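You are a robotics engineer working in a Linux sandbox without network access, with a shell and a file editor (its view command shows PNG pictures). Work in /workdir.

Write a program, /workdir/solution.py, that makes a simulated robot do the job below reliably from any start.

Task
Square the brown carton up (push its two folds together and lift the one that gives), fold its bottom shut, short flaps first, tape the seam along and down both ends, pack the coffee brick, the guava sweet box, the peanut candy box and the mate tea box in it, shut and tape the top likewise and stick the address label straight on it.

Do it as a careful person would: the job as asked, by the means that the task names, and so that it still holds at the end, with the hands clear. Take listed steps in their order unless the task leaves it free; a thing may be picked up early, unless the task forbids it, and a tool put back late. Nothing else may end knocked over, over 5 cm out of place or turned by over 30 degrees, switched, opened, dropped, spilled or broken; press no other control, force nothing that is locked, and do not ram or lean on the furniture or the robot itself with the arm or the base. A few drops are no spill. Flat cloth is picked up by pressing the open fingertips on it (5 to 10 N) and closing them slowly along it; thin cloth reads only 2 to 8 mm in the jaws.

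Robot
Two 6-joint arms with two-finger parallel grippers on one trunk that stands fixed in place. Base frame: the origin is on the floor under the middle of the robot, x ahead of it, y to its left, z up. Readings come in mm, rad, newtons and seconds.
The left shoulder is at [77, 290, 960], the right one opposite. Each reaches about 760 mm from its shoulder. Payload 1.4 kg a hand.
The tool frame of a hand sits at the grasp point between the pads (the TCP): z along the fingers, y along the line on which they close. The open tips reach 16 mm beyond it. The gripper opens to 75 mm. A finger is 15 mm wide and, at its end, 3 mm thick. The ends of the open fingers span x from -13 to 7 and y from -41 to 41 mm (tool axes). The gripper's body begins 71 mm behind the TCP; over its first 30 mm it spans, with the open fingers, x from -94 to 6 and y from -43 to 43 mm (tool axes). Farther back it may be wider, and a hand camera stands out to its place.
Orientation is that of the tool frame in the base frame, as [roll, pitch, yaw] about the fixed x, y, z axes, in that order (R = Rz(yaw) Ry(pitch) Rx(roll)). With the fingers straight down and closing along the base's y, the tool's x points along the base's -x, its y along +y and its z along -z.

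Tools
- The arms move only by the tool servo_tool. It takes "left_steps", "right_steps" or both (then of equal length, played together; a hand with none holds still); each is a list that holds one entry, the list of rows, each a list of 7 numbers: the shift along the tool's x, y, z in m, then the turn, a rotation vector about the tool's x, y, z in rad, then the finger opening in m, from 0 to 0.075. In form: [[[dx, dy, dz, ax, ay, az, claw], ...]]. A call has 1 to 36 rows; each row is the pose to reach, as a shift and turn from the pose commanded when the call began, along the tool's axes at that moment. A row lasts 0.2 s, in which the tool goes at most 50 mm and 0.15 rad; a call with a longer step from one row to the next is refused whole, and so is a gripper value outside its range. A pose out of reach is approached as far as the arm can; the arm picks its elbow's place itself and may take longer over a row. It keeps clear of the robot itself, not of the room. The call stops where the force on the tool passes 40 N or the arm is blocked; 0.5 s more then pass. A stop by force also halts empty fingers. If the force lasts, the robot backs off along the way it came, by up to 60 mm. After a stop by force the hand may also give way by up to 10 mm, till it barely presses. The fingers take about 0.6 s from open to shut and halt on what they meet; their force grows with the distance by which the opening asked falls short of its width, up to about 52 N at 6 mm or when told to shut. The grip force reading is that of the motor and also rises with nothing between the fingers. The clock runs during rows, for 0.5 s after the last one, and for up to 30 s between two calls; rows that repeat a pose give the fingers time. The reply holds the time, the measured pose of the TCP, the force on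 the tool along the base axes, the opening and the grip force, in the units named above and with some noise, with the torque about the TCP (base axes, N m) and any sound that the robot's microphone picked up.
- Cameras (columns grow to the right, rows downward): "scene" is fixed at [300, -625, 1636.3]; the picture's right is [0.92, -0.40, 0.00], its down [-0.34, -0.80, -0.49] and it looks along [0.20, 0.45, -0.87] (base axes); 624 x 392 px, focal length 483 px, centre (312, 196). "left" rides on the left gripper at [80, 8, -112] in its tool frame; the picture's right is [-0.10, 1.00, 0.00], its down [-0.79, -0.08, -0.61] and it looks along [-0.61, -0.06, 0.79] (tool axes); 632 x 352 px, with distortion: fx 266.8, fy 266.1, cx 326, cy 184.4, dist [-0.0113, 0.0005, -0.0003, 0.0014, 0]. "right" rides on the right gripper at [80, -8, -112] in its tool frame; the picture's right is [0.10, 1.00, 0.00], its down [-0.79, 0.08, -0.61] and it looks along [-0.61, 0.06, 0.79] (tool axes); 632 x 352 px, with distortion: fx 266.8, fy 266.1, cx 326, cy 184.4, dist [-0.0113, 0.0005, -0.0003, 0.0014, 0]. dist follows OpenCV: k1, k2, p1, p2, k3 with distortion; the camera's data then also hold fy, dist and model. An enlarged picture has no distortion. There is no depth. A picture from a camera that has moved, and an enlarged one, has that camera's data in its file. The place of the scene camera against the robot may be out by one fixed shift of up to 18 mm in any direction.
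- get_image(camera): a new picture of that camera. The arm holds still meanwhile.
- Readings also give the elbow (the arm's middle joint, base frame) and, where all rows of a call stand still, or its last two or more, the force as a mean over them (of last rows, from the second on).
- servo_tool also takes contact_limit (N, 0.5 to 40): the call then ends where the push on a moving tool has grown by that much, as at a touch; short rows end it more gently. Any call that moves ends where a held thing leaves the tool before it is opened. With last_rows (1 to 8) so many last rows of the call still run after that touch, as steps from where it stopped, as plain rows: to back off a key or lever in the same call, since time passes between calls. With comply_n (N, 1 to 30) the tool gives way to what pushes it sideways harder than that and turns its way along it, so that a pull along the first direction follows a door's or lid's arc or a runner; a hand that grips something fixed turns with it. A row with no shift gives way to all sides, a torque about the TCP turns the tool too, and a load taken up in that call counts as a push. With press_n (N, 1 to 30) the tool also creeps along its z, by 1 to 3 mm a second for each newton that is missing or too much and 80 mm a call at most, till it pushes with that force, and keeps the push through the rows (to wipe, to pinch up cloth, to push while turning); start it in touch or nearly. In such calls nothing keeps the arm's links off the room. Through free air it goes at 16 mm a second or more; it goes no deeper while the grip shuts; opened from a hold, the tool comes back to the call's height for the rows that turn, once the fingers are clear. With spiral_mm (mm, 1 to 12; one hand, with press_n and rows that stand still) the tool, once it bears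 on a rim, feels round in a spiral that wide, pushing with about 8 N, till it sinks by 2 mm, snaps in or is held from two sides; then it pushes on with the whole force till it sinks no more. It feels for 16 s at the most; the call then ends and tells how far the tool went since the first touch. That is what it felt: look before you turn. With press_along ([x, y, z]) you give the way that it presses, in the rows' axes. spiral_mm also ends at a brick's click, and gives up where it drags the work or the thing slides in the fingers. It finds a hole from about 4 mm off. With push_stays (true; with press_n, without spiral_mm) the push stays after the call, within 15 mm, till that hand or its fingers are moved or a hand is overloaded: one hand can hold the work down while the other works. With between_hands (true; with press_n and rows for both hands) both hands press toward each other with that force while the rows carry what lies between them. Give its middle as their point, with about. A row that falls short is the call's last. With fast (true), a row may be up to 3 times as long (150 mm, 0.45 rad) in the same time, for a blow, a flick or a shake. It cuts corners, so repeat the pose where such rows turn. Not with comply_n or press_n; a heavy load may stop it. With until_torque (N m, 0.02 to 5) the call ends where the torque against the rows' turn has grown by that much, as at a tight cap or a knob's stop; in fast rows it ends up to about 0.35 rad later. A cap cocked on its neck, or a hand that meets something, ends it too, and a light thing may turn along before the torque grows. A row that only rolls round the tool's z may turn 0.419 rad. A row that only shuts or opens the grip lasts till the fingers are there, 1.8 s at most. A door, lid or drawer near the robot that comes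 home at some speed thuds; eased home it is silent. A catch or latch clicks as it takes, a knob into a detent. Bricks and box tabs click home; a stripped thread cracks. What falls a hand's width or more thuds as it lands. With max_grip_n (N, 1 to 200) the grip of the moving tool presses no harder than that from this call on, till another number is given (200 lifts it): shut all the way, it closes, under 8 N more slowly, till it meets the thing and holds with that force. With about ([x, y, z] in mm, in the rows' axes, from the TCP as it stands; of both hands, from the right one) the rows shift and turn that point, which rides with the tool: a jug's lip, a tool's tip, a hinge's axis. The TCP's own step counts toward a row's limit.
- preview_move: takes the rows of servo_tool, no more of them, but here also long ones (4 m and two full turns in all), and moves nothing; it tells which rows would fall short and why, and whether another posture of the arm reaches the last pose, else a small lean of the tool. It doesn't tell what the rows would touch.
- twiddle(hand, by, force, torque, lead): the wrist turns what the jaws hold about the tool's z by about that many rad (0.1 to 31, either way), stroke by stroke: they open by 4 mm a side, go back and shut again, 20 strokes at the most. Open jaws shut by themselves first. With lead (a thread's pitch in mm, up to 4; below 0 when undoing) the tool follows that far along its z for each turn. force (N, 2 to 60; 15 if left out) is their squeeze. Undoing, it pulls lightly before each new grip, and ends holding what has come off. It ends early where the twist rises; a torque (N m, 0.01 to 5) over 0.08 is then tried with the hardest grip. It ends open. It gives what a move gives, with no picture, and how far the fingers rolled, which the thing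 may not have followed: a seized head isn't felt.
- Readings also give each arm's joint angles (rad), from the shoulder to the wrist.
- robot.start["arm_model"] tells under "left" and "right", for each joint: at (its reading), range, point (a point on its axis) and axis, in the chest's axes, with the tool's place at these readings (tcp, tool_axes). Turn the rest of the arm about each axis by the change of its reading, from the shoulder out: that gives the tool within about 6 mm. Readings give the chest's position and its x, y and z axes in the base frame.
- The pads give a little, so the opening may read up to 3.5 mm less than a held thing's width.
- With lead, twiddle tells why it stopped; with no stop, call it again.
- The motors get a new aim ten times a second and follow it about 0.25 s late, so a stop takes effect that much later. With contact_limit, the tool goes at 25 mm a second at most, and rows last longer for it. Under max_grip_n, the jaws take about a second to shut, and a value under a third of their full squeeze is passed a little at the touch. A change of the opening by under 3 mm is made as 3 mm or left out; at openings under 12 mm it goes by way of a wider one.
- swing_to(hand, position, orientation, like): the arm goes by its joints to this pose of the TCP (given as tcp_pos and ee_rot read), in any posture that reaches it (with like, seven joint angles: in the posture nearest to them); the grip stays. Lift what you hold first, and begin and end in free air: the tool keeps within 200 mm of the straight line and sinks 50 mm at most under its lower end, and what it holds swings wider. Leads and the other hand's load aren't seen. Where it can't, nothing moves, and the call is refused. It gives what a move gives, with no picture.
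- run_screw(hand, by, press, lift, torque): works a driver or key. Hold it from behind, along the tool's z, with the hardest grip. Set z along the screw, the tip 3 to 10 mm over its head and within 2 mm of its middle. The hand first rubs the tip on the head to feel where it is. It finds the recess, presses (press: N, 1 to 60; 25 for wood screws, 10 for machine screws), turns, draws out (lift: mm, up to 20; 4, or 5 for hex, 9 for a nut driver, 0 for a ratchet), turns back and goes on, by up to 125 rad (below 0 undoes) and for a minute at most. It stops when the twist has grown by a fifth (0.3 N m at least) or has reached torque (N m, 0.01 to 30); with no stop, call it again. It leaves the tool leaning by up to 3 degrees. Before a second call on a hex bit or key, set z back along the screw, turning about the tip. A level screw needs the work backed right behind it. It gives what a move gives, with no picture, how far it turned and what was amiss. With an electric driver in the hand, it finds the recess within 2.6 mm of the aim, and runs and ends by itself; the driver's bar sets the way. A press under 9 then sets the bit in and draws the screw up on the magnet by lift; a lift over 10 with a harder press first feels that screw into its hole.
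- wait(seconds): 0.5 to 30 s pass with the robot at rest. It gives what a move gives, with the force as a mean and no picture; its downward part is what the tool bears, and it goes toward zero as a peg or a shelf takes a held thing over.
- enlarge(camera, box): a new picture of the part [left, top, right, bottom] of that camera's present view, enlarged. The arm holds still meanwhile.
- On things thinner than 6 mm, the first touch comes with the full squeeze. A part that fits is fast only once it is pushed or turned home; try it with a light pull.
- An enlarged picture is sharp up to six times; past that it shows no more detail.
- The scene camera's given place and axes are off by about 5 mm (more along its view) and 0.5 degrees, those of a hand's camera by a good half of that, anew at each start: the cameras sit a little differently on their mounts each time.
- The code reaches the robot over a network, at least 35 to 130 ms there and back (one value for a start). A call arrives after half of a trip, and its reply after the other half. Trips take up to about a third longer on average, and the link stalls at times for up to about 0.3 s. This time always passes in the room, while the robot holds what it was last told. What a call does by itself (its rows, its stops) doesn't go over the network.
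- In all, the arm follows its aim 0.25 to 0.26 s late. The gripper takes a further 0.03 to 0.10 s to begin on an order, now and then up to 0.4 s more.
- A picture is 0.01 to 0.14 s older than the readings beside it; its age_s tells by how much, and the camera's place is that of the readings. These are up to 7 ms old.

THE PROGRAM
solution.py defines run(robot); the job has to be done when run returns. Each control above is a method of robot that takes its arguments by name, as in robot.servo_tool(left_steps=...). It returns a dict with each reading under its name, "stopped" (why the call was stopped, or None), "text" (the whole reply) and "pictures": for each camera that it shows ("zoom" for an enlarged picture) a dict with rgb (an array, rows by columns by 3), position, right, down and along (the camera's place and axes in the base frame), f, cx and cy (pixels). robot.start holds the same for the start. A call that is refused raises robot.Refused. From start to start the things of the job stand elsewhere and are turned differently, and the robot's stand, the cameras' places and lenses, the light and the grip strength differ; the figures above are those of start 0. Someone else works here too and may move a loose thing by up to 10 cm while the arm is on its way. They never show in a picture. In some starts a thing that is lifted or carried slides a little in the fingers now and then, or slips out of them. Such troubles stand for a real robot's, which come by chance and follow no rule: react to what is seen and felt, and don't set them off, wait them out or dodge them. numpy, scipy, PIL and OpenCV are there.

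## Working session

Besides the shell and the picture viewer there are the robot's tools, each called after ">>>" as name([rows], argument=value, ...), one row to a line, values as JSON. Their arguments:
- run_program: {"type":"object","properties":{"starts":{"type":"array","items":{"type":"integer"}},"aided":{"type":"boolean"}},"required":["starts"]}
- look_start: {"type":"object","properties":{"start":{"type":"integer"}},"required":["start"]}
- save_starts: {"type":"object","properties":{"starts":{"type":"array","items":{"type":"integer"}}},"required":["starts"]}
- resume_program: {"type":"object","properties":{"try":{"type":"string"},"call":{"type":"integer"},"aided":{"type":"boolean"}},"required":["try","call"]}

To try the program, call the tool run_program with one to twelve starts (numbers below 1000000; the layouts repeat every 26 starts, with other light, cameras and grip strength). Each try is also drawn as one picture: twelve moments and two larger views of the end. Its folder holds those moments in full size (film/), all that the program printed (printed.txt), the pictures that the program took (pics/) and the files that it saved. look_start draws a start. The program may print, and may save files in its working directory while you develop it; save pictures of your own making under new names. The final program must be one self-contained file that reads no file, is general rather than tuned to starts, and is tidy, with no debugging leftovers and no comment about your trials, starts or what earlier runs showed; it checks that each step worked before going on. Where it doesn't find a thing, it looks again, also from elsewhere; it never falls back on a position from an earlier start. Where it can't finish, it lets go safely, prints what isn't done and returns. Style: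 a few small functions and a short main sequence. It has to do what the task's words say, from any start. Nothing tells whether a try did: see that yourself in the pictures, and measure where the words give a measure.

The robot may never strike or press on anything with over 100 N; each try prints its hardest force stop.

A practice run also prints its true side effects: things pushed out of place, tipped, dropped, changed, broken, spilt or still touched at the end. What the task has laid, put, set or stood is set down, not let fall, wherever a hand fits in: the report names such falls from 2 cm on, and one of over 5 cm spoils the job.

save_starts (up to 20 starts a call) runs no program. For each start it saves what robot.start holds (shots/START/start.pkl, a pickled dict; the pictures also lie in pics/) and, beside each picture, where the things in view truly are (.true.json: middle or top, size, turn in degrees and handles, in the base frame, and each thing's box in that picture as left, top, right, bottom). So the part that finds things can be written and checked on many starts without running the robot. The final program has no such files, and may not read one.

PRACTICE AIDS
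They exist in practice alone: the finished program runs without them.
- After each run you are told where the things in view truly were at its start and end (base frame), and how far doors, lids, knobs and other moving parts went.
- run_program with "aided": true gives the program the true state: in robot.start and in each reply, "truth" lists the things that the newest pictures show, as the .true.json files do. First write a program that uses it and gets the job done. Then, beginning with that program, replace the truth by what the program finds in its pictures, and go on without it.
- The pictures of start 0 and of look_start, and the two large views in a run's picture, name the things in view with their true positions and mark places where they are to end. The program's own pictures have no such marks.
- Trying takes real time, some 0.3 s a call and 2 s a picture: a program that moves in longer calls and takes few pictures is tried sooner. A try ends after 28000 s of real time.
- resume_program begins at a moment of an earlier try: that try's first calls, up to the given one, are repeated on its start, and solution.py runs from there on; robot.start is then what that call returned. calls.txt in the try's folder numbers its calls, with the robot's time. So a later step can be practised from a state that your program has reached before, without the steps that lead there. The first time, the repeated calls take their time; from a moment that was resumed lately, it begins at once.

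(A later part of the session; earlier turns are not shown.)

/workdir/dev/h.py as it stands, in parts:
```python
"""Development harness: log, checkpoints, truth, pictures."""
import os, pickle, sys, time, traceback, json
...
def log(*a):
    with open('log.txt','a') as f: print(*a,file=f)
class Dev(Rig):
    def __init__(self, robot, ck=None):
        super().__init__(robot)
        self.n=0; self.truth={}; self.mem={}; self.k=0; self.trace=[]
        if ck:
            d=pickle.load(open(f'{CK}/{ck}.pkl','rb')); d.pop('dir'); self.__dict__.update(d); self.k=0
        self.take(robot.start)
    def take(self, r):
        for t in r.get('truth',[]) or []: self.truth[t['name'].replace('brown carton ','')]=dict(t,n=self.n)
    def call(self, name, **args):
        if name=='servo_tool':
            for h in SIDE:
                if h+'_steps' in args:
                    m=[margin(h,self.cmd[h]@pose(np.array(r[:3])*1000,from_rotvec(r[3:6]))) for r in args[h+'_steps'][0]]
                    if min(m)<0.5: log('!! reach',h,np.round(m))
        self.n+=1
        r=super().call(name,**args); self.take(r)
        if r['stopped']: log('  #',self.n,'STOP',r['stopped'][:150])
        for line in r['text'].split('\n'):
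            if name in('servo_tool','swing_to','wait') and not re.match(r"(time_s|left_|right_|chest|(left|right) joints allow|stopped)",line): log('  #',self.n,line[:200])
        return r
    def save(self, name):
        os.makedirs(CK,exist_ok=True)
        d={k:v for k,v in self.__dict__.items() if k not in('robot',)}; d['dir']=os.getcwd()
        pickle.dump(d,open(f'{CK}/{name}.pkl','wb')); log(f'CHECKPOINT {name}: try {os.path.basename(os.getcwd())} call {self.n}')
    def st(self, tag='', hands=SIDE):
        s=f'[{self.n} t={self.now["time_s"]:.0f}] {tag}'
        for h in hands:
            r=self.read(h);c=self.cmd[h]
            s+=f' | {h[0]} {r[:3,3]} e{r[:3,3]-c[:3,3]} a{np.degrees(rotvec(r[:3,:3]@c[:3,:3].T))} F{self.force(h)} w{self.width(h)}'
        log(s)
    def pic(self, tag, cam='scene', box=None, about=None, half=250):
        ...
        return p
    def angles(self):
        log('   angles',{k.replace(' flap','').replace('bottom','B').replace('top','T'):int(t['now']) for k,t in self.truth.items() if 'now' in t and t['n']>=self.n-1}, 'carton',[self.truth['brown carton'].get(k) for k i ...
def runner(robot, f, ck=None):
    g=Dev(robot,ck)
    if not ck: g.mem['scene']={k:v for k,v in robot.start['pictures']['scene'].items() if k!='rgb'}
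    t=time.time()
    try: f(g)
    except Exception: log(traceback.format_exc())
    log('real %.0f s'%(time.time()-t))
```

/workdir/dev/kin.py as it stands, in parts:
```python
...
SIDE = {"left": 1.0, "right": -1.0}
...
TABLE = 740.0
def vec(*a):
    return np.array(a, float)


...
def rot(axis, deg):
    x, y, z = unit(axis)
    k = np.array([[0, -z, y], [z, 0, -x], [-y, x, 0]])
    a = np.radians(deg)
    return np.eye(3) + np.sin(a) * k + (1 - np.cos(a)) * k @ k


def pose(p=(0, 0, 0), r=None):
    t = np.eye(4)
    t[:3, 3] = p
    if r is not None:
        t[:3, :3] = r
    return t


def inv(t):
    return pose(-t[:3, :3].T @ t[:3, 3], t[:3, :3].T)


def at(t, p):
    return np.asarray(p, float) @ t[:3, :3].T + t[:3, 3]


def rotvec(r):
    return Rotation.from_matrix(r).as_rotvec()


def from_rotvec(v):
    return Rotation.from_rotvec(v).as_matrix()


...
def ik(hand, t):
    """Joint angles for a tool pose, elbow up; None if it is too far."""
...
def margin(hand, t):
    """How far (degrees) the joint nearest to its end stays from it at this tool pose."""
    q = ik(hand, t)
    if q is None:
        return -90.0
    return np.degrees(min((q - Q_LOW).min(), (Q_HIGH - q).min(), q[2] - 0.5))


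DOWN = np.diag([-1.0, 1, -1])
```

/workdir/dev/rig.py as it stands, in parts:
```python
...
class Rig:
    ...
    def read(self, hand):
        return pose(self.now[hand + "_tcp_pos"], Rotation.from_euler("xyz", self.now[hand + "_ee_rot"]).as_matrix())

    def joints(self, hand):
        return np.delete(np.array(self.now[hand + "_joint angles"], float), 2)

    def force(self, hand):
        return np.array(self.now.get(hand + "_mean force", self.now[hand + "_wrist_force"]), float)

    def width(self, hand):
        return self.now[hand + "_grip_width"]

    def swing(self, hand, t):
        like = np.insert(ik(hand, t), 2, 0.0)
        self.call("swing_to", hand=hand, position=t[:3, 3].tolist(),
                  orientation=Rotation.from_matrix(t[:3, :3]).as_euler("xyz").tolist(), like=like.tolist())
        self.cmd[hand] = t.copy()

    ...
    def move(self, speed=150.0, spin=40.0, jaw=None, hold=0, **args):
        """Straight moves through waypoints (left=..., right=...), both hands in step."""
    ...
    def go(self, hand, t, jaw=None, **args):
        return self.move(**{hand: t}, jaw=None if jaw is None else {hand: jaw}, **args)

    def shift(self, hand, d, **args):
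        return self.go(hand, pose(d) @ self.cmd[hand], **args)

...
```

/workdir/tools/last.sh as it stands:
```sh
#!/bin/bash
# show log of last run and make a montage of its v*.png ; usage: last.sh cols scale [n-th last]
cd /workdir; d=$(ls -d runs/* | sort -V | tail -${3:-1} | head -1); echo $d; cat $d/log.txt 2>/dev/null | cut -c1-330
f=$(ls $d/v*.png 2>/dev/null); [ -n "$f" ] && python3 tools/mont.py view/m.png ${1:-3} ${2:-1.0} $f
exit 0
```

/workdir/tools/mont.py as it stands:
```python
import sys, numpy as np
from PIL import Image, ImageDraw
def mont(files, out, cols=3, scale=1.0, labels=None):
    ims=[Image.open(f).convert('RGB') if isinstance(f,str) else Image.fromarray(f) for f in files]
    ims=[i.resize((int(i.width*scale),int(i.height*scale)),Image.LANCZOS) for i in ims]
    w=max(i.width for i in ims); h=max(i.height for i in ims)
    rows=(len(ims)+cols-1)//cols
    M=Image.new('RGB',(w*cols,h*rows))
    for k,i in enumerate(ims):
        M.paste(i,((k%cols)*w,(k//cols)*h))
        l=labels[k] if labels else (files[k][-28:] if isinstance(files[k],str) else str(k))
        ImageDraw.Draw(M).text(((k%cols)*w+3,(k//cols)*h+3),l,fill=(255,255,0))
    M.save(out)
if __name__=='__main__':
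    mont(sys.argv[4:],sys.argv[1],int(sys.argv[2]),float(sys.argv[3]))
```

View /workdir/view/m.png

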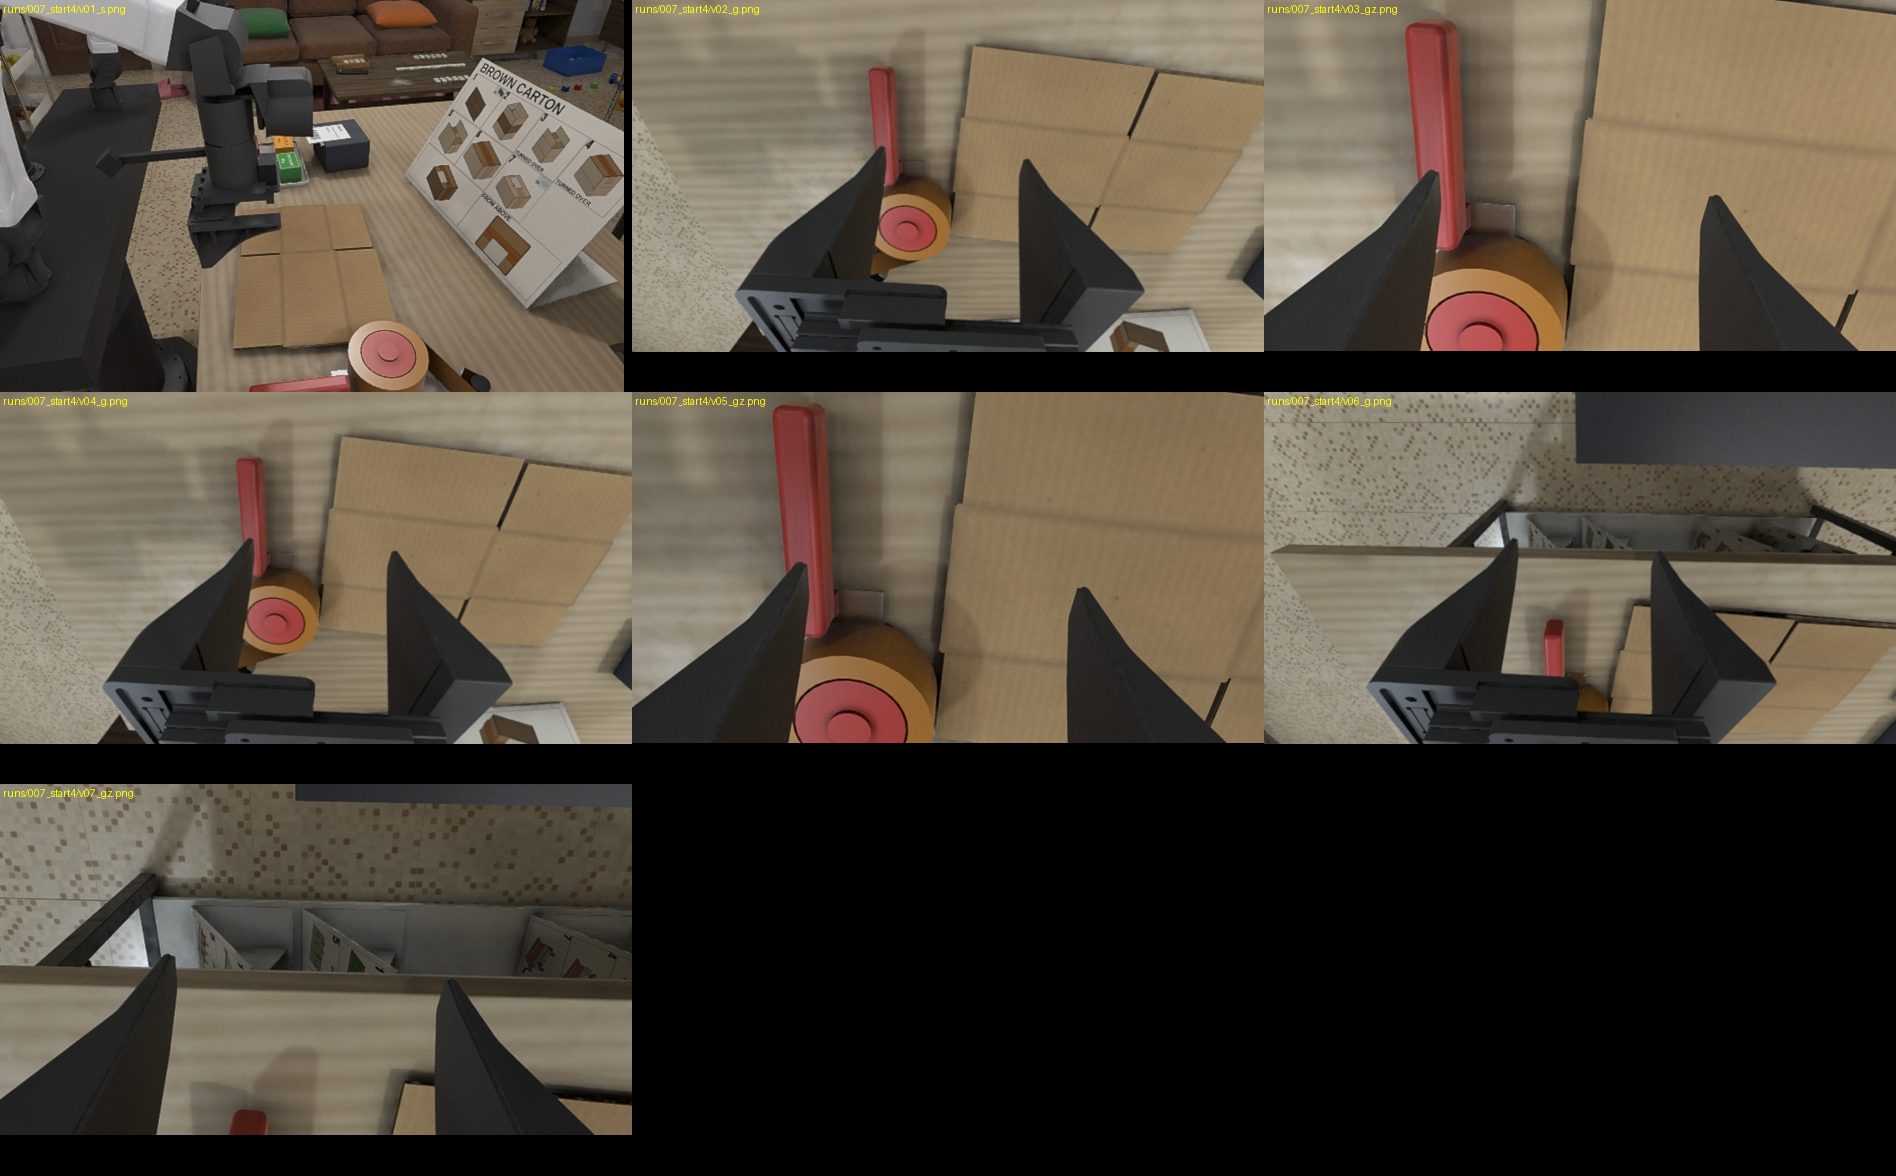

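```bash
cd /workdir; cat >> dev/kin.py <<'E'


def aim(heading, tilt=0.0, roll=0.0):
    """Fingers down, then leant by tilt so that they point toward heading, and rolled about themselves."""
    return rot(Z, heading) @ rot(Y, -tilt) @ DOWN @ rot(Z, roll)


def tip_at(p, r, tip=(0, 0, 16)):
    return pose(np.asarray(p, float) - r @ tip, r)
E
cat > solution.py <<'E'
import sys; sys.path.insert(0,'/workdir/dev')
from h import *
def main(g):
    c=g.truth['brown carton']; yaw=c['yaw']
    C=pose((*c['centre'][:2],TABLE),rot(Z,yaw))   # x: left fold -> right fold
    Rl=aim(yaw,30); Rr=aim(yaw+180,30)
    g.swing('left',tip_at(at(C,(-125,0,130)),Rl)); g.swing('right',tip_at(at(C,(275,0,130)),Rr))
    g.move(left=tip_at(at(C,(-120,0,25)),Rl),right=tip_at(at(C,(270,0,25)),Rr),jaw=dict(left=50,right=50))
    g.st('above'); g.pic('a')
    for h in SIDE:
        g.shift(h,-40*Z,speed=20,contact_limit=4); g.st('touch')
    g.pic('b'); g.save('sq0')
    zl=g.cmd['left'][2,3]; 
    ex=C[:3,0]
    g.move(left=pose(ex*18+Z)@g.cmd['left'],right=pose(-ex*20+Z)@g.cmd['right'],speed=30); g.st('in'); g.pic('c'); g.angles()
    T0=g.cmd['right'].copy()
    for a in range(10,131,10):
        d=ex*(150*np.cos(np.radians(a))-150-5)+Z*140*np.sin(np.radians(a))
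        g.go('right',pose(d)@T0,speed=40); g.st(a); g.pic(f'a{a}') if a%20==10 else g.call('get_image',camera='scene'); g.angles()
    g.go('right',pose(ex*120+Z*30)@g.cmd['right'],speed=40); g.pic('rel'); g.angles()
    g.call('wait',seconds=5); g.pic('rel2'); g.angles()
def run(robot): runner(robot,main)
E
```

```text
(no output)
```

>>> run_program(starts=[17], aided=true)

```text
start 17: the program ran to its end; ended at 41 s after 39 calls; force stops 0; side effects: none; picture: runs/008_start17/film.png
truly, at the start (base frame, mm): brown carton middle [487.0, -77.0, 742.0], turned -91.0 degrees; coffee brick middle [372.0, 210.0, 764.0], turned -85.0 degrees; brown carton inside top [442.0, -76.0, 818.0], turned -91.0 degrees; guava sweet box middle [378.0, 110.0, 761.0], turned -90.0 degrees; peanut candy box middle [458.0, 214.0, 763.0], turned -88.0 degrees; mate tea box middle [464.0, 115.0, 764.0], turned -84.0 degrees; address label middle [576.0, 105.0, 815.0], turned -91.0 degrees; pantry tray middle [418.0, 162.0, 746.0], turned -87.0 degrees; brown carton left bottom flap middle [403.0, -50.0, 748.0], turned to 0.0 degrees (shut 90.0, open 0.0); brown carton front bottom flap middle [398.0, -75.0, 742.0], turned to 0.0 degrees (shut 90.0, open 0.0); label feeder middle [609.0, 105.0, 777.0], turned -91.0 degrees; brown carton left wall middle [487.0, -52.0, 748.0], turned to 2.0 degrees (shut 90.0, open 0.0); brown carton back bottom flap middle [395.0, -225.0, 751.0], turned to 0.0 degrees (shut 90.0, open 0.0); brown carton right bottom flap middle [398.0, -250.0, 744.0], turned to -0.0 degrees (shut 90.0, open 0.0); brown carton left top flap middle [572.0, -54.0, 748.0], turned to 0.0 degrees (shut 90.0, open 0.0); brown carton back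 wall middle [484.0, -227.0, 751.0], turned to 178.0 degrees (shut 90.0, open 0.0)
truly, at the end (base frame, mm): brown carton middle [487.0, -77.0, 742.0], turned -91.0 degrees; coffee brick middle [372.0, 210.0, 764.0], turned -85.0 degrees; brown carton inside top [442.0, -76.0, 818.0], turned -91.0 degrees; guava sweet box middle [378.0, 110.0, 761.0], turned -90.0 degrees; peanut candy box middle [458.0, 214.0, 763.0], turned -88.0 degrees; mate tea box middle [464.0, 115.0, 764.0], turned -84.0 degrees; address label middle [576.0, 105.0, 815.0], turned -91.0 degrees; brown carton left wall middle [487.0, -52.0, 748.0], turned to 2.0 degrees (shut 90.0, open 0.0); brown carton left bottom flap middle [403.0, -50.0, 748.0], turned to 0.0 degrees (shut 90.0, open 0.0); brown carton left top flap middle [572.0, -54.0, 748.0], turned to 0.0 degrees (shut 90.0, open 0.0); pantry tray middle [418.0, 162.0, 746.0], turned -87.0 degrees; brown carton front bottom flap middle [398.0, -75.0, 742.0], turned to 0.0 degrees (shut 90.0, open 0.0); label feeder middle [609.0, 105.0, 777.0], turned -91.0 degrees; brown carton back wall middle [484.0, -227.0, 751.0], turned to 178.0 degrees (shut 90.0, open 0.0); brown carton front top flap middle [576.0, -79.0, 742.0], turned to 0.0 degrees (shut 90.0, open 0.0); brown carton right wall middle [483.0, -252.0, 744.0], turned to 2.0 degrees (shut 90.0, open 0.0)
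truly, parts that move: brown carton left bottom flap turns from 90 (shut) to 0 (open) degrees: 0 at the start, 0 to 0 on the way, 0 at the end; brown carton front bottom flap turns from 90 (shut) to 0 (open) degrees: 0 at the start, 0 to 0 on the way, 0 at the end; brown carton left wall turns from 90 (shut) to 0 (open) degrees: 2 at the start, 2 to 2 on the way, 2 at the end; brown carton back bottom flap turns from 90 (shut) to 0 (open) degrees: 0 at the start, 0 to 0 on the way, 0 at the end; brown carton right bottom flap turns from 90 (shut) to 0 (open) degrees: -0 at the start, -0 to -0 on the way, -0 at the end; brown carton left top flap turns from 90 (shut) to 0 (open) degrees: 0 at the start, 0 to 0 on the way, 0 at the end; brown carton back wall turns from 90 (shut) to 0 (open) degrees: 178 at the start, 178 to 178 on the way, 178 at the end; brown carton front top flap turns from 90 (shut) to 0 (open) degrees: 0 at the start, 0 to 0 on the way, 0 at the end
```

```bash
/workdir/tools/last.sh 4 0.75
```

```text
runs/008_start17
[3 t=4] above | l [483.9  54.5 781.7] e[-5.3  3.5  2.8] a[1.1 1.2 0.3] F[-3.3  0.7  3.7] w49.8 | r [ 478.3 -356.4  781.7] e[-3.8 -1.4  2.8] a[-0.3  1.   0.2] F[-0.6  0.3  0.5] w50.2
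  # 5 STOP stopped in row 4 (left hand): the force on the tool changed by as much as was asked; the commanded pose now lies on the row's line, as far along as th
[5 t=6] touch | l [480.9  54.5 775.9] e[-8.3  3.5  0. ] a[1.1 1.9 0.5] F[-0.4 -1.1  0. ] w49.8 | r [ 481.8 -357.5  781.3] e[-0.3 -2.5  2.4] a[-0.5  0.2  0.2] F[ 0.  -0.5 -0.1] w50.2
  # 6 STOP stopped in row 6 (right hand): the force on the tool changed by as much as was asked; the commanded pose now lies on the row's line, as far along as t
[6 t=8] touch | l [480.5  54.4 775.6] e[-8.7  3.4 -0.3] a[1.1 2.  0.5] F[ 0.2 -0.4  0.1] w50.2 | r [ 481.9 -355.8  769.1] e[-0.2 -0.8  0. ] a[-0.   0.1  0.3] F[ 0.1 -0.4 -1.4] w50.2
CHECKPOINT sq0: try 008_start17 call 7
[8 t=10] in | l [480.4  37.2 777.9] e[-8.5  4.2  1. ] a[0.8 2.  0.3] F[-3.4  2.4  1.3] w49.8 | r [ 480.3 -337.1  770.2] e[-2.2 -2.1  0.1] a[-0.2  0.5  0.5] F[ 3.5 -1.  -1.1] w50.2
   angles {'left B': 0, 'front B': 0, 'left wall': 2, 'back B': 0, 'right B': 0, 'left T': 0, 'back wall': 178} carton [[487.0, -77.0, 742.0], -91.0, 0, 9]
[10 t=11] 10 | l [480.   36.8 778. ] e[-8.9  3.8  1.1] a[0.8 2.  0.3] F[-0.6  0.6  1.2] w50.2 | r [ 482.9 -330.1  793.4] e[ 0.3 -2.4 -1. ] a[-0.4 -0.1  0.4] F[ 0.9 -0.2 -1.8] w50.2
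   angles {'left B': 0, 'front B': 0, 'left wall': 2, 'back B': 0, 'right B': 0, 'left T': 0, 'back wall': 178} carton [[487.0, -77.0, 742.0], -91.0, 0, 11]
[12 t=13] 20 | l [480.   36.8 778. ] e[-8.9  3.8  1.1] a[0.8 2.  0.3] F[-1.1  0.9  0.5] w50.2 | r [ 482.5 -323.8  815.9] e[-0.2 -2.9 -2.1] a[-0.5 -0.   0.4] F[ 0.2  0.  -1.1] w50.2
   angles {'left B': 0, 'front B': 0, 'left wall': 2, 'back B': 0, 'right B': 0, 'left T': 0, 'back wall': 178, 'right wall': 2} carton [[487.0, -77.0, 742.0], -91.0, 0, 13]
[14 t=14] 30 | l [480.   36.8 778. ] e[-8.9  3.8  1.1] a[0.8 2.  0.3] F[-0.5  0.4 -0.1] w50.2 | r [ 483.3 -312.4  838.3] e[ 0.4 -2.5 -1.8] a[-0.6 -0.   0.5] F[-0.7  0.7 -0.1] w50.2
   angles {'left B': 0, 'front B': 0, 'left wall': 2, 'right B': 0, 'left T': 0, 'back wall': 178, 'right wall': 2, 'right T': 0} carton [[487.0, -77.0, 742.0], -91.0, 0, 15]
[16 t=16] 40 | l [480.   36.8 778. ] e[-8.9  3.8  1.1] a[0.8 2.  0.3] F[-1.2  0.9  1.9] w50.2 | r [ 483.8 -297.4  858.6] e[ 0.6 -2.5 -1.5] a[-0.7 -0.   0.5] F[ 0.2 -0.5 -1.2] w50.2
   angles {'left B': 0, 'front B': 0, 'left wall': 2, 'right B': 0, 'left T': 0, 'back wall': 178, 'right wall': 2} carton [[487.0, -77.0, 742.0], -91.0, 0, 17]
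[18 t=18] 50 | l [480.   36.8 778. ] e[-8.9  3.8  1.1] a[0.8 2.  0.3] F[-0.4  0.1  0.7] w50.2 | r [ 484.2 -278.6  875.5] e[ 0.7 -2.2 -1.8] a[-0.8 -0.   0.6] F[ 0.1  0.5 -1.6] w50.2
   angles {'left B': 0, 'front B': 0, 'left wall': 2, 'right B': 0, 'left T': 0, 'back wall': 178, 'right wall': 2} carton [[487.0, -77.0, 742.0], -91.0, 0, 19]
[20 t=20] 60 | l [480.   36.8 778. ] e[-8.9  3.8  1.1] a[0.8 2.  0.3] F[-0.6 -0.1  0.7] w50.2 | r [ 483.8 -258.1  889. ] e[-0.1 -3.1 -2.3] a[-0.8  0.1  0.5] F[ 1.1  0.1 -2.1] w50.2
   angles {'left B': 0, 'front B': 0, 'left wall': 2, 'left T': 0, 'back wall': 178, 'front T': 0, 'right wall': 2} carton [[487.0, -77.0, 742.0], -91.0, 0, 21]
[22 t=21] 70 | l [480.   36.8 778. ] e[-8.9  3.8  1.1] a[0.8 2.  0.3] F[0.1 0.6 0.7] w50.2 | r [ 484.8 -234.1  899.2] e[ 0.5 -2.8 -2.5] a[-0.7  0.1  0.6] F[ 0.1  0.4 -0.9] w50.2
   angles {'left B': 0, 'front B': 0, 'left wall': 2, 'left T': 0, 'back wall': 178, 'front T': 0, 'right wall': 2} carton [[487.0, -77.0, 742.0], -91.0, 0, 23]
[24 t=23] 80 | l [480.   36.8 778. ] e[-8.9  3.8  1.1] a[0.8 2.  0.3] F[-0.1  1.2  0.4] w50.2 | r [ 482.3 -208.1  905.3] e[-2.4 -2.1 -2.7] a[-0.6  0.8  0.6] F[-0.2 -0.8 -0.7] w50.2
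   angles {'left B': 0, 'front B': 0, 'left wall': 2, 'left T': 0, 'back wall': 178, 'front T': 0, 'right wall': 2} carton [[487.0, -77.0, 742.0], -91.0, 0, 25]
[26 t=24] 90 | l [480.   36.8 778. ] e[-8.9  3.8  1.1] a[0.8 2.  0.3] F[-0.7  1.2  0.6] w50.2 | r [ 482.8 -181.   909.5] e[-2.4 -1.  -0.6] a[-0.3  0.5  0.6] F[ 0.4  1.  -0.6] w50.2
   angles {'left B': 0, 'front B': 0, 'left wall': 2, 'left T': 0, 'back wall': 178, 'front T': 0, 'right wall': 2} carton [[487.0, -77.0, 742.0], -91.0, 0, 27]
[28 t=26] 100 | l [480.   36.8 778. ] e[-8.9  3.8  1.1] a[0.8 2.  0.3] F[-0.3  0.3  0.6] w50.2 | r [ 482.2 -154.   909.4] e[-3.5 -0.1  1.4] a[-0.   0.4  0.7] F[-2.3 -1.8 -0.3] w50.2
   angles {'left B': 0, 'front B': 0, 'left wall': 2, 'left T': 0, 'back wall': 178, 'front T': 0, 'right wall': 2} carton [[487.0, -77.0, 742.0], -91.0, 0, 29]
[30 t=28] 110 | l [480.   36.8 778. ] e[-8.9  3.8  1.1] a[0.8 2.  0.3] F[-0.9  0.3  0.1] w50.2 | r [ 483.  -129.5  903.1] e[-3.1 -0.8  1.4] a[-0.1  0.5  0.7] F[-3.6 -1.5 -0.1] w50.2
   angles {'left B': 0, 'front B': 0, 'left wall': 2, 'back B': 0, 'left T': 0, 'back wall': 178, 'front T': 0} carton [[487.0, -77.0, 742.0], -91.0, 0, 31]
[32 t=29] 120 | l [480.   36.8 778. ] e[-8.9  3.8  1.1] a[0.8 2.  0.3] F[-1.3  1.5  0.7] w50.2 | r [ 483.8 -106.4  892.5] e[-2.7 -1.4  1.2] a[-0.1  0.5  0.7] F[-2.2 -1.   0.1] w50.2
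   angles {'left B': 0, 'front B': 0, 'left wall': 2, 'back B': 0, 'left T': 0, 'back wall': 178, 'front T': 0} carton [[487.0, -77.0, 742.0], -91.0, 0, 33]
[34 t=31] 130 | l [480.   36.8 778. ] e[-8.9  3.8  1.1] a[0.8 2.  0.3] F[-0.6  0.5  1. ] w50.2 | r [484.2 -85.3 878.2] e[-2.7 -1.7  0.9] a[-0.2  0.5  0.7] F[-3.2 -0.9 -0.3] w50.2
   angles {'left B': 0, 'front B': 0, 'left wall': 2, 'back B': 0, 'left T': 0, 'back wall': 178, 'front T': 0} carton [[487.0, -77.0, 742.0], -91.0, 0, 35]
   angles {'left B': 0, 'front B': 0, 'left wall': 2, 'left T': 0, 'back wall': 178, 'front T': 0, 'right wall': 2} carton [[487.0, -77.0, 742.0], -91.0, 0, 37]
   angles {'left B': 0, 'front B': 0, 'left wall': 2, 'left T': 0, 'back wall': 178, 'front T': 0, 'right wall': 2} carton [[487.0, -77.0, 742.0], -91.0, 0, 39]
real 40 s
```

View /workdir/view/m.png

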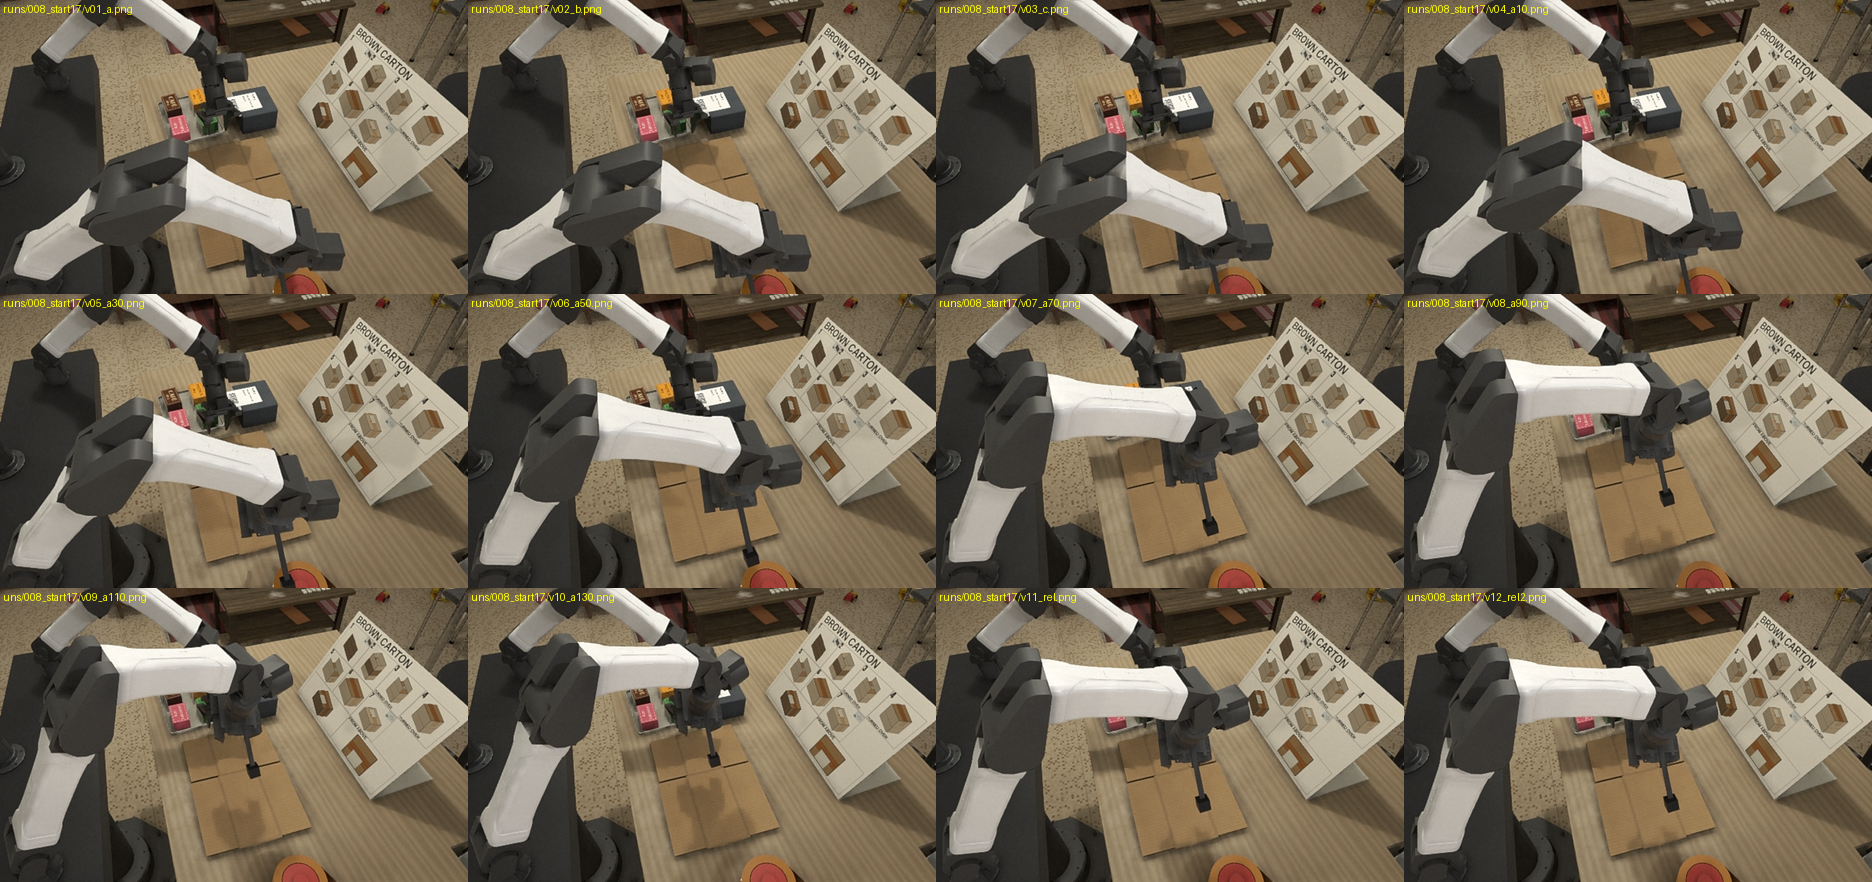

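```bash
cd /workdir; python3 - <<'E'
import re
s=open('dev/h.py').read()
s=s.replace("""s+=f' | {h[0]} {r[:3,3]} e{r[:3,3]-c[:3,3]} a{np.degrees(rotvec(r[:3,:3]@c[:3,:3].T))} F{self.force(h)} w{self.width(h)}'""",
"""s+=f' |{h[0]} {I(r[:3,3])} e{I(r[:3,3]-c[:3,3])} a{I(np.degrees(rotvec(r[:3,:3]@c[:3,:3].T)))} F{I(self.force(h))} w{self.width(h):.0f}'""")
s=s.replace("class Dev","def I(v): return '('+','.join('%d'%round(x) for x in np.ravel(v))+')'\nclass Dev")
s=s[:s.index("    def angles")]+'''    def angles(self, tag='', look=False):
        if look: self.call('get_image',camera='scene')
        d={k.replace(' flap','').replace(' bottom','B').replace(' top','T').replace(' wall','W').replace('left','l').replace('right','r').replace('front','f').replace('back','b'):int(t['now']) for k,t in sorted(self.truth.items()) if 'now' in t and t['n']>=self.n-1}
        c=self.truth.get('brown carton')
        log('   ',tag,' '.join(f'{k}{v}' for k,v in d.items()), f"C{I(c['centre'])} y{c['yaw']} t{c['tilt']}" if c and c['n']>=self.n-1 else '')
'''+s[s.index("def runner"):]
s=s.replace("r['stopped'][:150]","r['stopped'][:110]")
open('dev/h.py','w').write(s)
E
cat > solution.py <<'E'
import sys; sys.path.insert(0,'/workdir/dev')
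from h import *
def main(g):
    c=g.truth['brown carton']; yaw=c['yaw']
    C=pose((*c['centre'][:2],TABLE),rot(Z,yaw))   # x: left fold -> right fold
    Rl=aim(yaw,20); Rr=aim(yaw+180,20)
    g.swing('left',tip_at(at(C,(-125,0,130)),Rl)); g.swing('right',tip_at(at(C,(275,0,130)),Rr))
    g.move(left=tip_at(at(C,(-120,0,25)),Rl),right=tip_at(at(C,(270,0,25)),Rr),jaw=dict(left=50,right=50))
    for z in (5,0,-5,-10,-15,-8):
        g.move(left=tip_at(at(C,(-120,0,z)),Rl),right=tip_at(at(C,(270,0,z)),Rr),speed=30,hold=2); g.st(z)
    ctr=at(C,(60,0,70))
    g.pic('b',about=ctr); g.save('sq0')
    ex=C[:3,0]
    g.move(left=pose(ex*22)@g.cmd['left'],right=pose(-ex*28)@g.cmd['right'],speed=30); g.st('in'); g.pic('c',about=ctr); g.angles()
    T0=g.cmd['right'].copy()
    for a in (5,10,15,20,30,50,70,90,110,130):
        d=ex*(150*np.cos(np.radians(a))-150)+Z*140*np.sin(np.radians(a))
        g.go('right',pose(d)@T0,speed=40); g.st(a); g.pic(f'a{a}',about=ctr) if a%20==10 else g.call('get_image',camera='scene'); g.angles()
    g.go('right',pose(ex*120+Z*30)@g.cmd['right'],speed=40); g.pic('rel',about=ctr); g.angles()
    g.call('wait',seconds=5); g.angles(look=True)
def run(robot): runner(robot,main)
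E
```

```text
(no output)
```

>>> run_program(starts=[3], aided=true)

```text
start 3: the program ran to its end; ended at 0 s after 0 calls; force stops 0; side effects: none; picture: runs/009_start3/film.png
truly, at the start (base frame, mm): brown carton middle [510.0, -150.0, 742.0], turned -90.0 degrees; coffee brick middle [400.0, 189.0, 764.0], turned -79.0 degrees; brown carton inside top [465.0, -150.0, 818.0], turned -90.0 degrees; guava sweet box middle [417.0, 90.0, 761.0], turned -84.0 degrees; peanut candy box middle [485.0, 203.0, 763.0], turned -82.0 degrees; mate tea box middle [502.0, 105.0, 764.0], turned -78.0 degrees; address label middle [622.0, 100.0, 815.0], turned -90.0 degrees; pantry tray middle [451.0, 147.0, 746.0], turned -81.0 degrees; brown carton left bottom flap middle [425.0, -125.0, 748.0], turned to 0.0 degrees (shut 90.0, open 0.0); brown carton front bottom flap middle [421.0, -150.0, 742.0], turned to 0.0 degrees (shut 90.0, open 0.0); brown carton back bottom flap middle [421.0, -300.0, 751.0], turned to 0.0 degrees (shut 90.0, open 0.0); brown carton right bottom flap middle [425.0, -325.0, 744.0], turned to -0.0 degrees (shut 90.0, open 0.0); brown carton left wall middle [510.0, -125.0, 748.0], turned to 2.0 degrees (shut 90.0, open 0.0); brown carton back wall middle [510.0, -300.0, 751.0], turned to 178.0 degrees (shut 90.0, open 0.0); label feeder middle [655.0, 100.0, 777.0], turned -90.0 degrees; brown carton right wall middle [510.0, -325.0, 744.0], turned to 2.0 degrees (shut 90.0, open 0.0)
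truly, at the end (base frame, mm): brown carton middle [510.0, -150.0, 742.0], turned -90.0 degrees; coffee brick middle [400.0, 189.0, 764.0], turned -79.0 degrees; brown carton inside top [465.0, -150.0, 818.0], turned -90.0 degrees; guava sweet box middle [417.0, 90.0, 761.0], turned -84.0 degrees; peanut candy box middle [485.0, 203.0, 763.0], turned -82.0 degrees; mate tea box middle [502.0, 105.0, 764.0], turned -78.0 degrees; address label middle [622.0, 100.0, 815.0], turned -90.0 degrees; pantry tray middle [451.0, 147.0, 746.0], turned -81.0 degrees; brown carton left bottom flap middle [425.0, -125.0, 748.0], turned to 0.0 degrees (shut 90.0, open 0.0); brown carton front bottom flap middle [421.0, -150.0, 742.0], turned to 0.0 degrees (shut 90.0, open 0.0); brown carton back bottom flap middle [421.0, -300.0, 751.0], turned to 0.0 degrees (shut 90.0, open 0.0); brown carton right bottom flap middle [425.0, -325.0, 744.0], turned to -0.0 degrees (shut 90.0, open 0.0); brown carton left wall middle [510.0, -125.0, 748.0], turned to 2.0 degrees (shut 90.0, open 0.0); brown carton back wall middle [510.0, -300.0, 751.0], turned to 178.0 degrees (shut 90.0, open 0.0); label feeder middle [655.0, 100.0, 777.0], turned -90.0 degrees; brown carton right wall middle [510.0, -325.0, 744.0], turned to 2.0 degrees (shut 90.0, open 0.0)
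truly, parts that move: brown carton left bottom flap turns from 90 (shut) to 0 (open) degrees: 0 at the start, 0 to 0 on the way, 0 at the end; brown carton front bottom flap turns from 90 (shut) to 0 (open) degrees: 0 at the start, 0 to 0 on the way, 0 at the end; brown carton back bottom flap turns from 90 (shut) to 0 (open) degrees: 0 at the start, 0 to 0 on the way, 0 at the end; brown carton right bottom flap turns from 90 (shut) to 0 (open) degrees: -0 at the start, -0 to -0 on the way, -0 at the end; brown carton left wall turns from 90 (shut) to 0 (open) degrees: 2 at the start, 2 to 2 on the way, 2 at the end; brown carton back wall turns from 90 (shut) to 0 (open) degrees: 178 at the start, 178 to 178 on the way, 178 at the end; brown carton right wall turns from 90 (shut) to 0 (open) degrees: 2 at the start, 2 to 2 on the way, 2 at the end
```

```bash
/workdir/tools/last.sh 5 0.7
```

```text
runs/009_start3
Traceback (most recent call last):
  File "/workdir/dev/h.py", line 60, in runner
    try: f(g)
         ~^^^
  File "solution.py", line 7, in main
    g.swing('left',tip_at(at(C,(-125,0,130)),Rl)); g.swing('right',tip_at(at(C,(275,0,130)),Rr))
    ~~~~~~~^^^^^^^^^^^^^^^^^^^^^^^^^^^^^^^^^^^^^^
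  File "/workdir/dev/rig.py", line 33, in swing
    like = np.insert(ik(hand, t), 2, 0.0)
IndexError: index 2 is out of bounds for axis 0 with size 1

real 0 s
```

View /workdir/view/m.png

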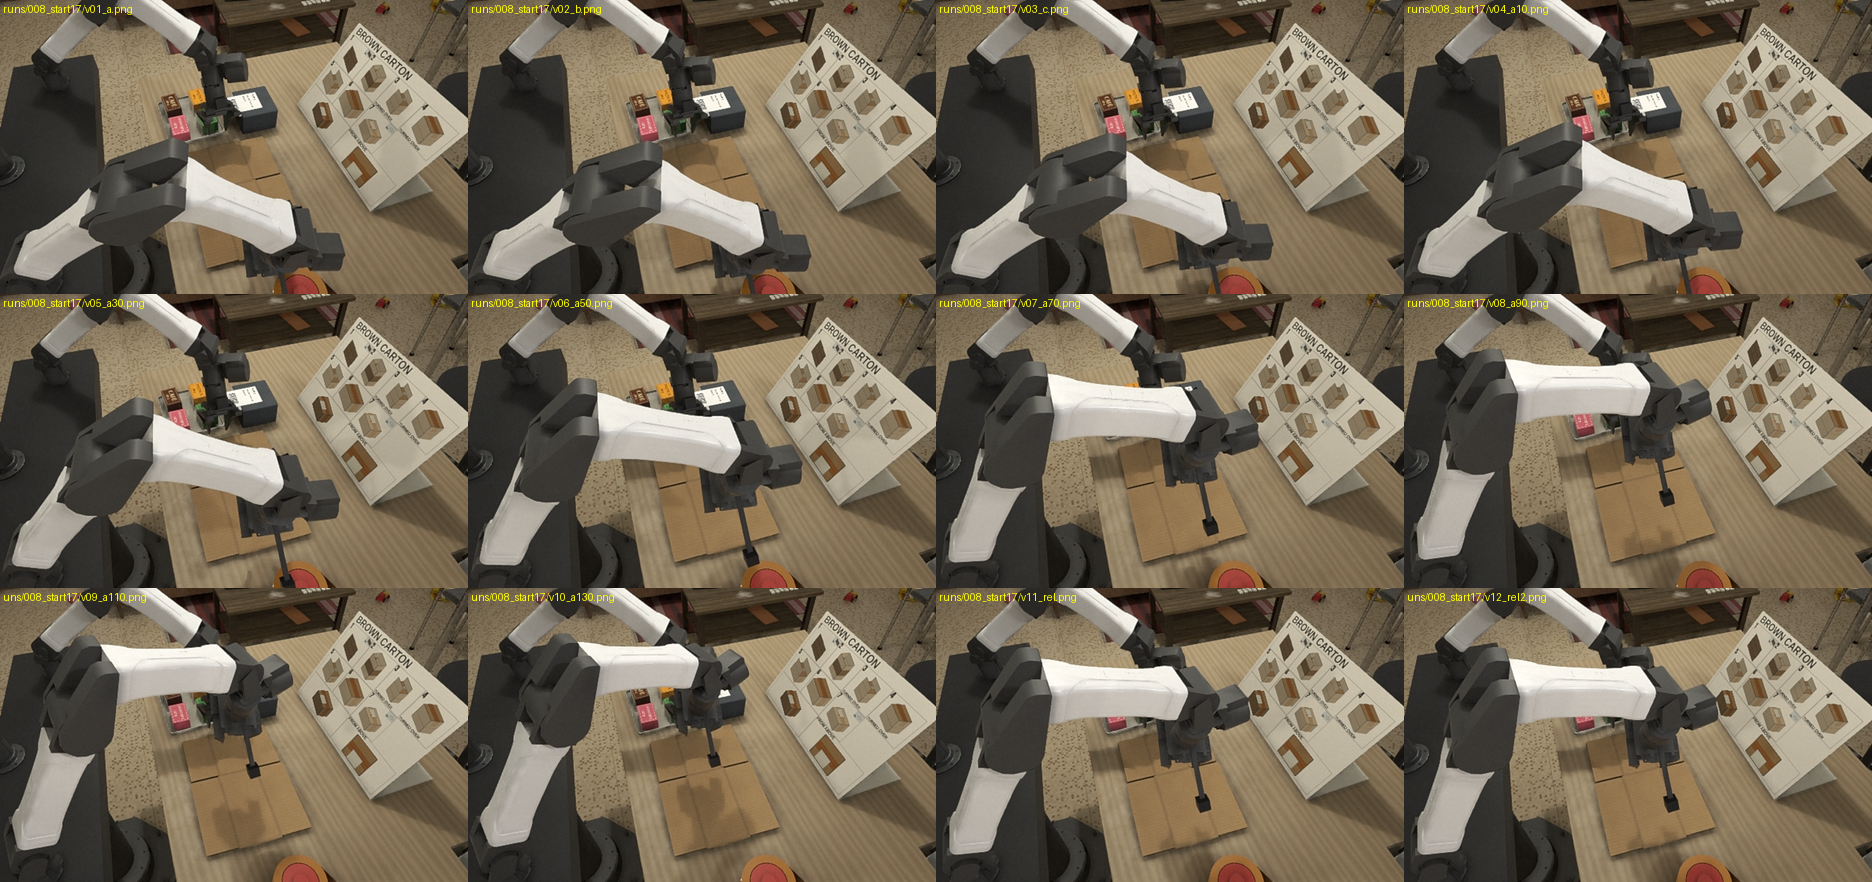

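```bash
cd /workdir; sed -i 's|^cd /workdir; d=|cd /workdir; python3 -c "from PIL import Image; Image.new(\\"RGB\\",(8,8)).save(\\"view/m.png\\")"; d=|' tools/last.sh
cat >> dev/kin.py <<'E'


def leant(hand, points, r, least=0.0, room=5.0):
    """r, leant away from the shoulder as little as it takes for the fingertips to reach all points."""
    points = np.reshape(points, (-1, 3))
    out = points.mean(0) - vec(60, 300 * SIDE[hand], 0)
    turns = [rot(np.cross(out, Z), a) @ r for a in np.arange(least, 70, 2.5)]
    free = [min(margin(hand, tip_at(p, t)) for p in points) for t in turns]
    return turns[int(np.argmax(np.minimum(free, room)))]
E
cat > tools/dry.py <<'E'
"""Dry run of solution.py on a robot that does just what it is told."""
import sys,os,pickle,json,importlib.util,numpy as np
sys.path.insert(0,'/workdir/dev')
from kin import *
class Refused(Exception): pass
class Mock:
    Refused=Refused
    def __init__(s,n,ck=None):
        s.start=pickle.load(open(f'/workdir/shots/{n%26}/start.pkl','rb'))
        T={}
        for c in ('scene','left','right'):
            for t in json.load(open(f'/workdir/shots/{n%26}/pics/000_{c}.true.json'))['things']: T[t['name']]=t
        s.start['truth']=list(T.values()); s.t=0
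        s.cmd={h:pose(s.start[h+'_tcp_pos'],Rotation.from_euler('xyz',s.start[h+'_ee_rot']).as_matrix()) for h in SIDE}
        s.w={h:75 for h in SIDE}
        if ck:
            d=pickle.load(open(f'/workdir/ck/{ck}.pkl','rb')); s.cmd=dict(d['cmd']); s.w=dict(d['jaw']); s.start=dict(s.reply(),pictures=s.start['pictures'])
    def reply(s):
        r=dict(stopped=None,text='',time_s=s.t,pictures={})
        for h in SIDE:
            q=ik(h,s.cmd[h]); q=np.zeros(6) if q is None else q
            r.update({h+'_tcp_pos':s.cmd[h][:3,3],h+'_ee_rot':Rotation.from_matrix(s.cmd[h][:3,:3]).as_euler('xyz'),h+'_wrist_force':[0,0,0],h+'_moment':[0,0,0],h+'_grip_width':s.w[h],h+'_grip_force':0,h+'_joint angles':np.insert(q,2,0)})
        return r
    def servo_tool(s,**a):
        for h in SIDE:
            if h+'_steps' in a:
                rows=np.array(a[h+'_steps'][0]); assert len(rows)<=36
                P=[np.eye(4)]+[pose(r[:3]*1000,from_rotvec(r[3:6])) for r in rows]
                for p,q in zip(P,P[1:]):
                    d=inv(p)@q; assert np.linalg.norm(d[:3,3])<=50 and np.linalg.norm(rotvec(d[:3,:3]))<=.15,'step'
                assert 0<=rows[:,6].min() and rows[:,6].max()<=.075
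                s.cmd[h]=s.cmd[h]@P[-1]; s.w[h]=rows[-1][6]*1000
        s.t+=len(rows)*.2+.6
        return s.reply()
    def swing_to(s,hand,position,orientation,like=None):
        s.cmd[hand]=pose(position,Rotation.from_euler('xyz',orientation).as_matrix()); s.t+=2
        if margin(hand,s.cmd[hand])<0.5: print('!! swing margin',hand,position)
        return s.reply()
    def wait(s,seconds): s.t+=seconds; return s.reply()
    def get_image(s,camera): return dict(stopped=None,text='',pictures={camera:s.start['pictures'][camera]})
    def enlarge(s,camera,box): return dict(stopped=None,text='',pictures={'zoom':s.start['pictures'][camera]})
if __name__=='__main__':
    os.makedirs('/tmp/dry',exist_ok=True); os.chdir('/tmp/dry'); open('log.txt','w').close()
    import h; h.Dev.save=lambda s,n:None
    sp=importlib.util.spec_from_file_location('sol','/workdir/solution.py'); m=importlib.util.module_from_spec(sp); sp.loader.exec_module(m)
    r=Mock(int(sys.argv[1]),sys.argv[2] if len(sys.argv)>2 else None); m.run(r)
    L=open('log.txt').read().split('\n'); tb=[i for i,l in enumerate(L) if 'Traceback' in l]
    print('\n'.join([l[:200] for l in L if l.startswith(('!!','>>'))]+(L[tb[0]:] if tb else []))); print('dry ok, sim time %.0f'%r.t)
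E
sed -i "s|Rl=aim(yaw,20);|Rl=leant('left',[at(C,(-125,0,130)),at(C,(-95,0,-10))],aim(yaw,10));|" solution.py; python3 tools/dry.py 3
```

```text
dry ok, sim time 39
```

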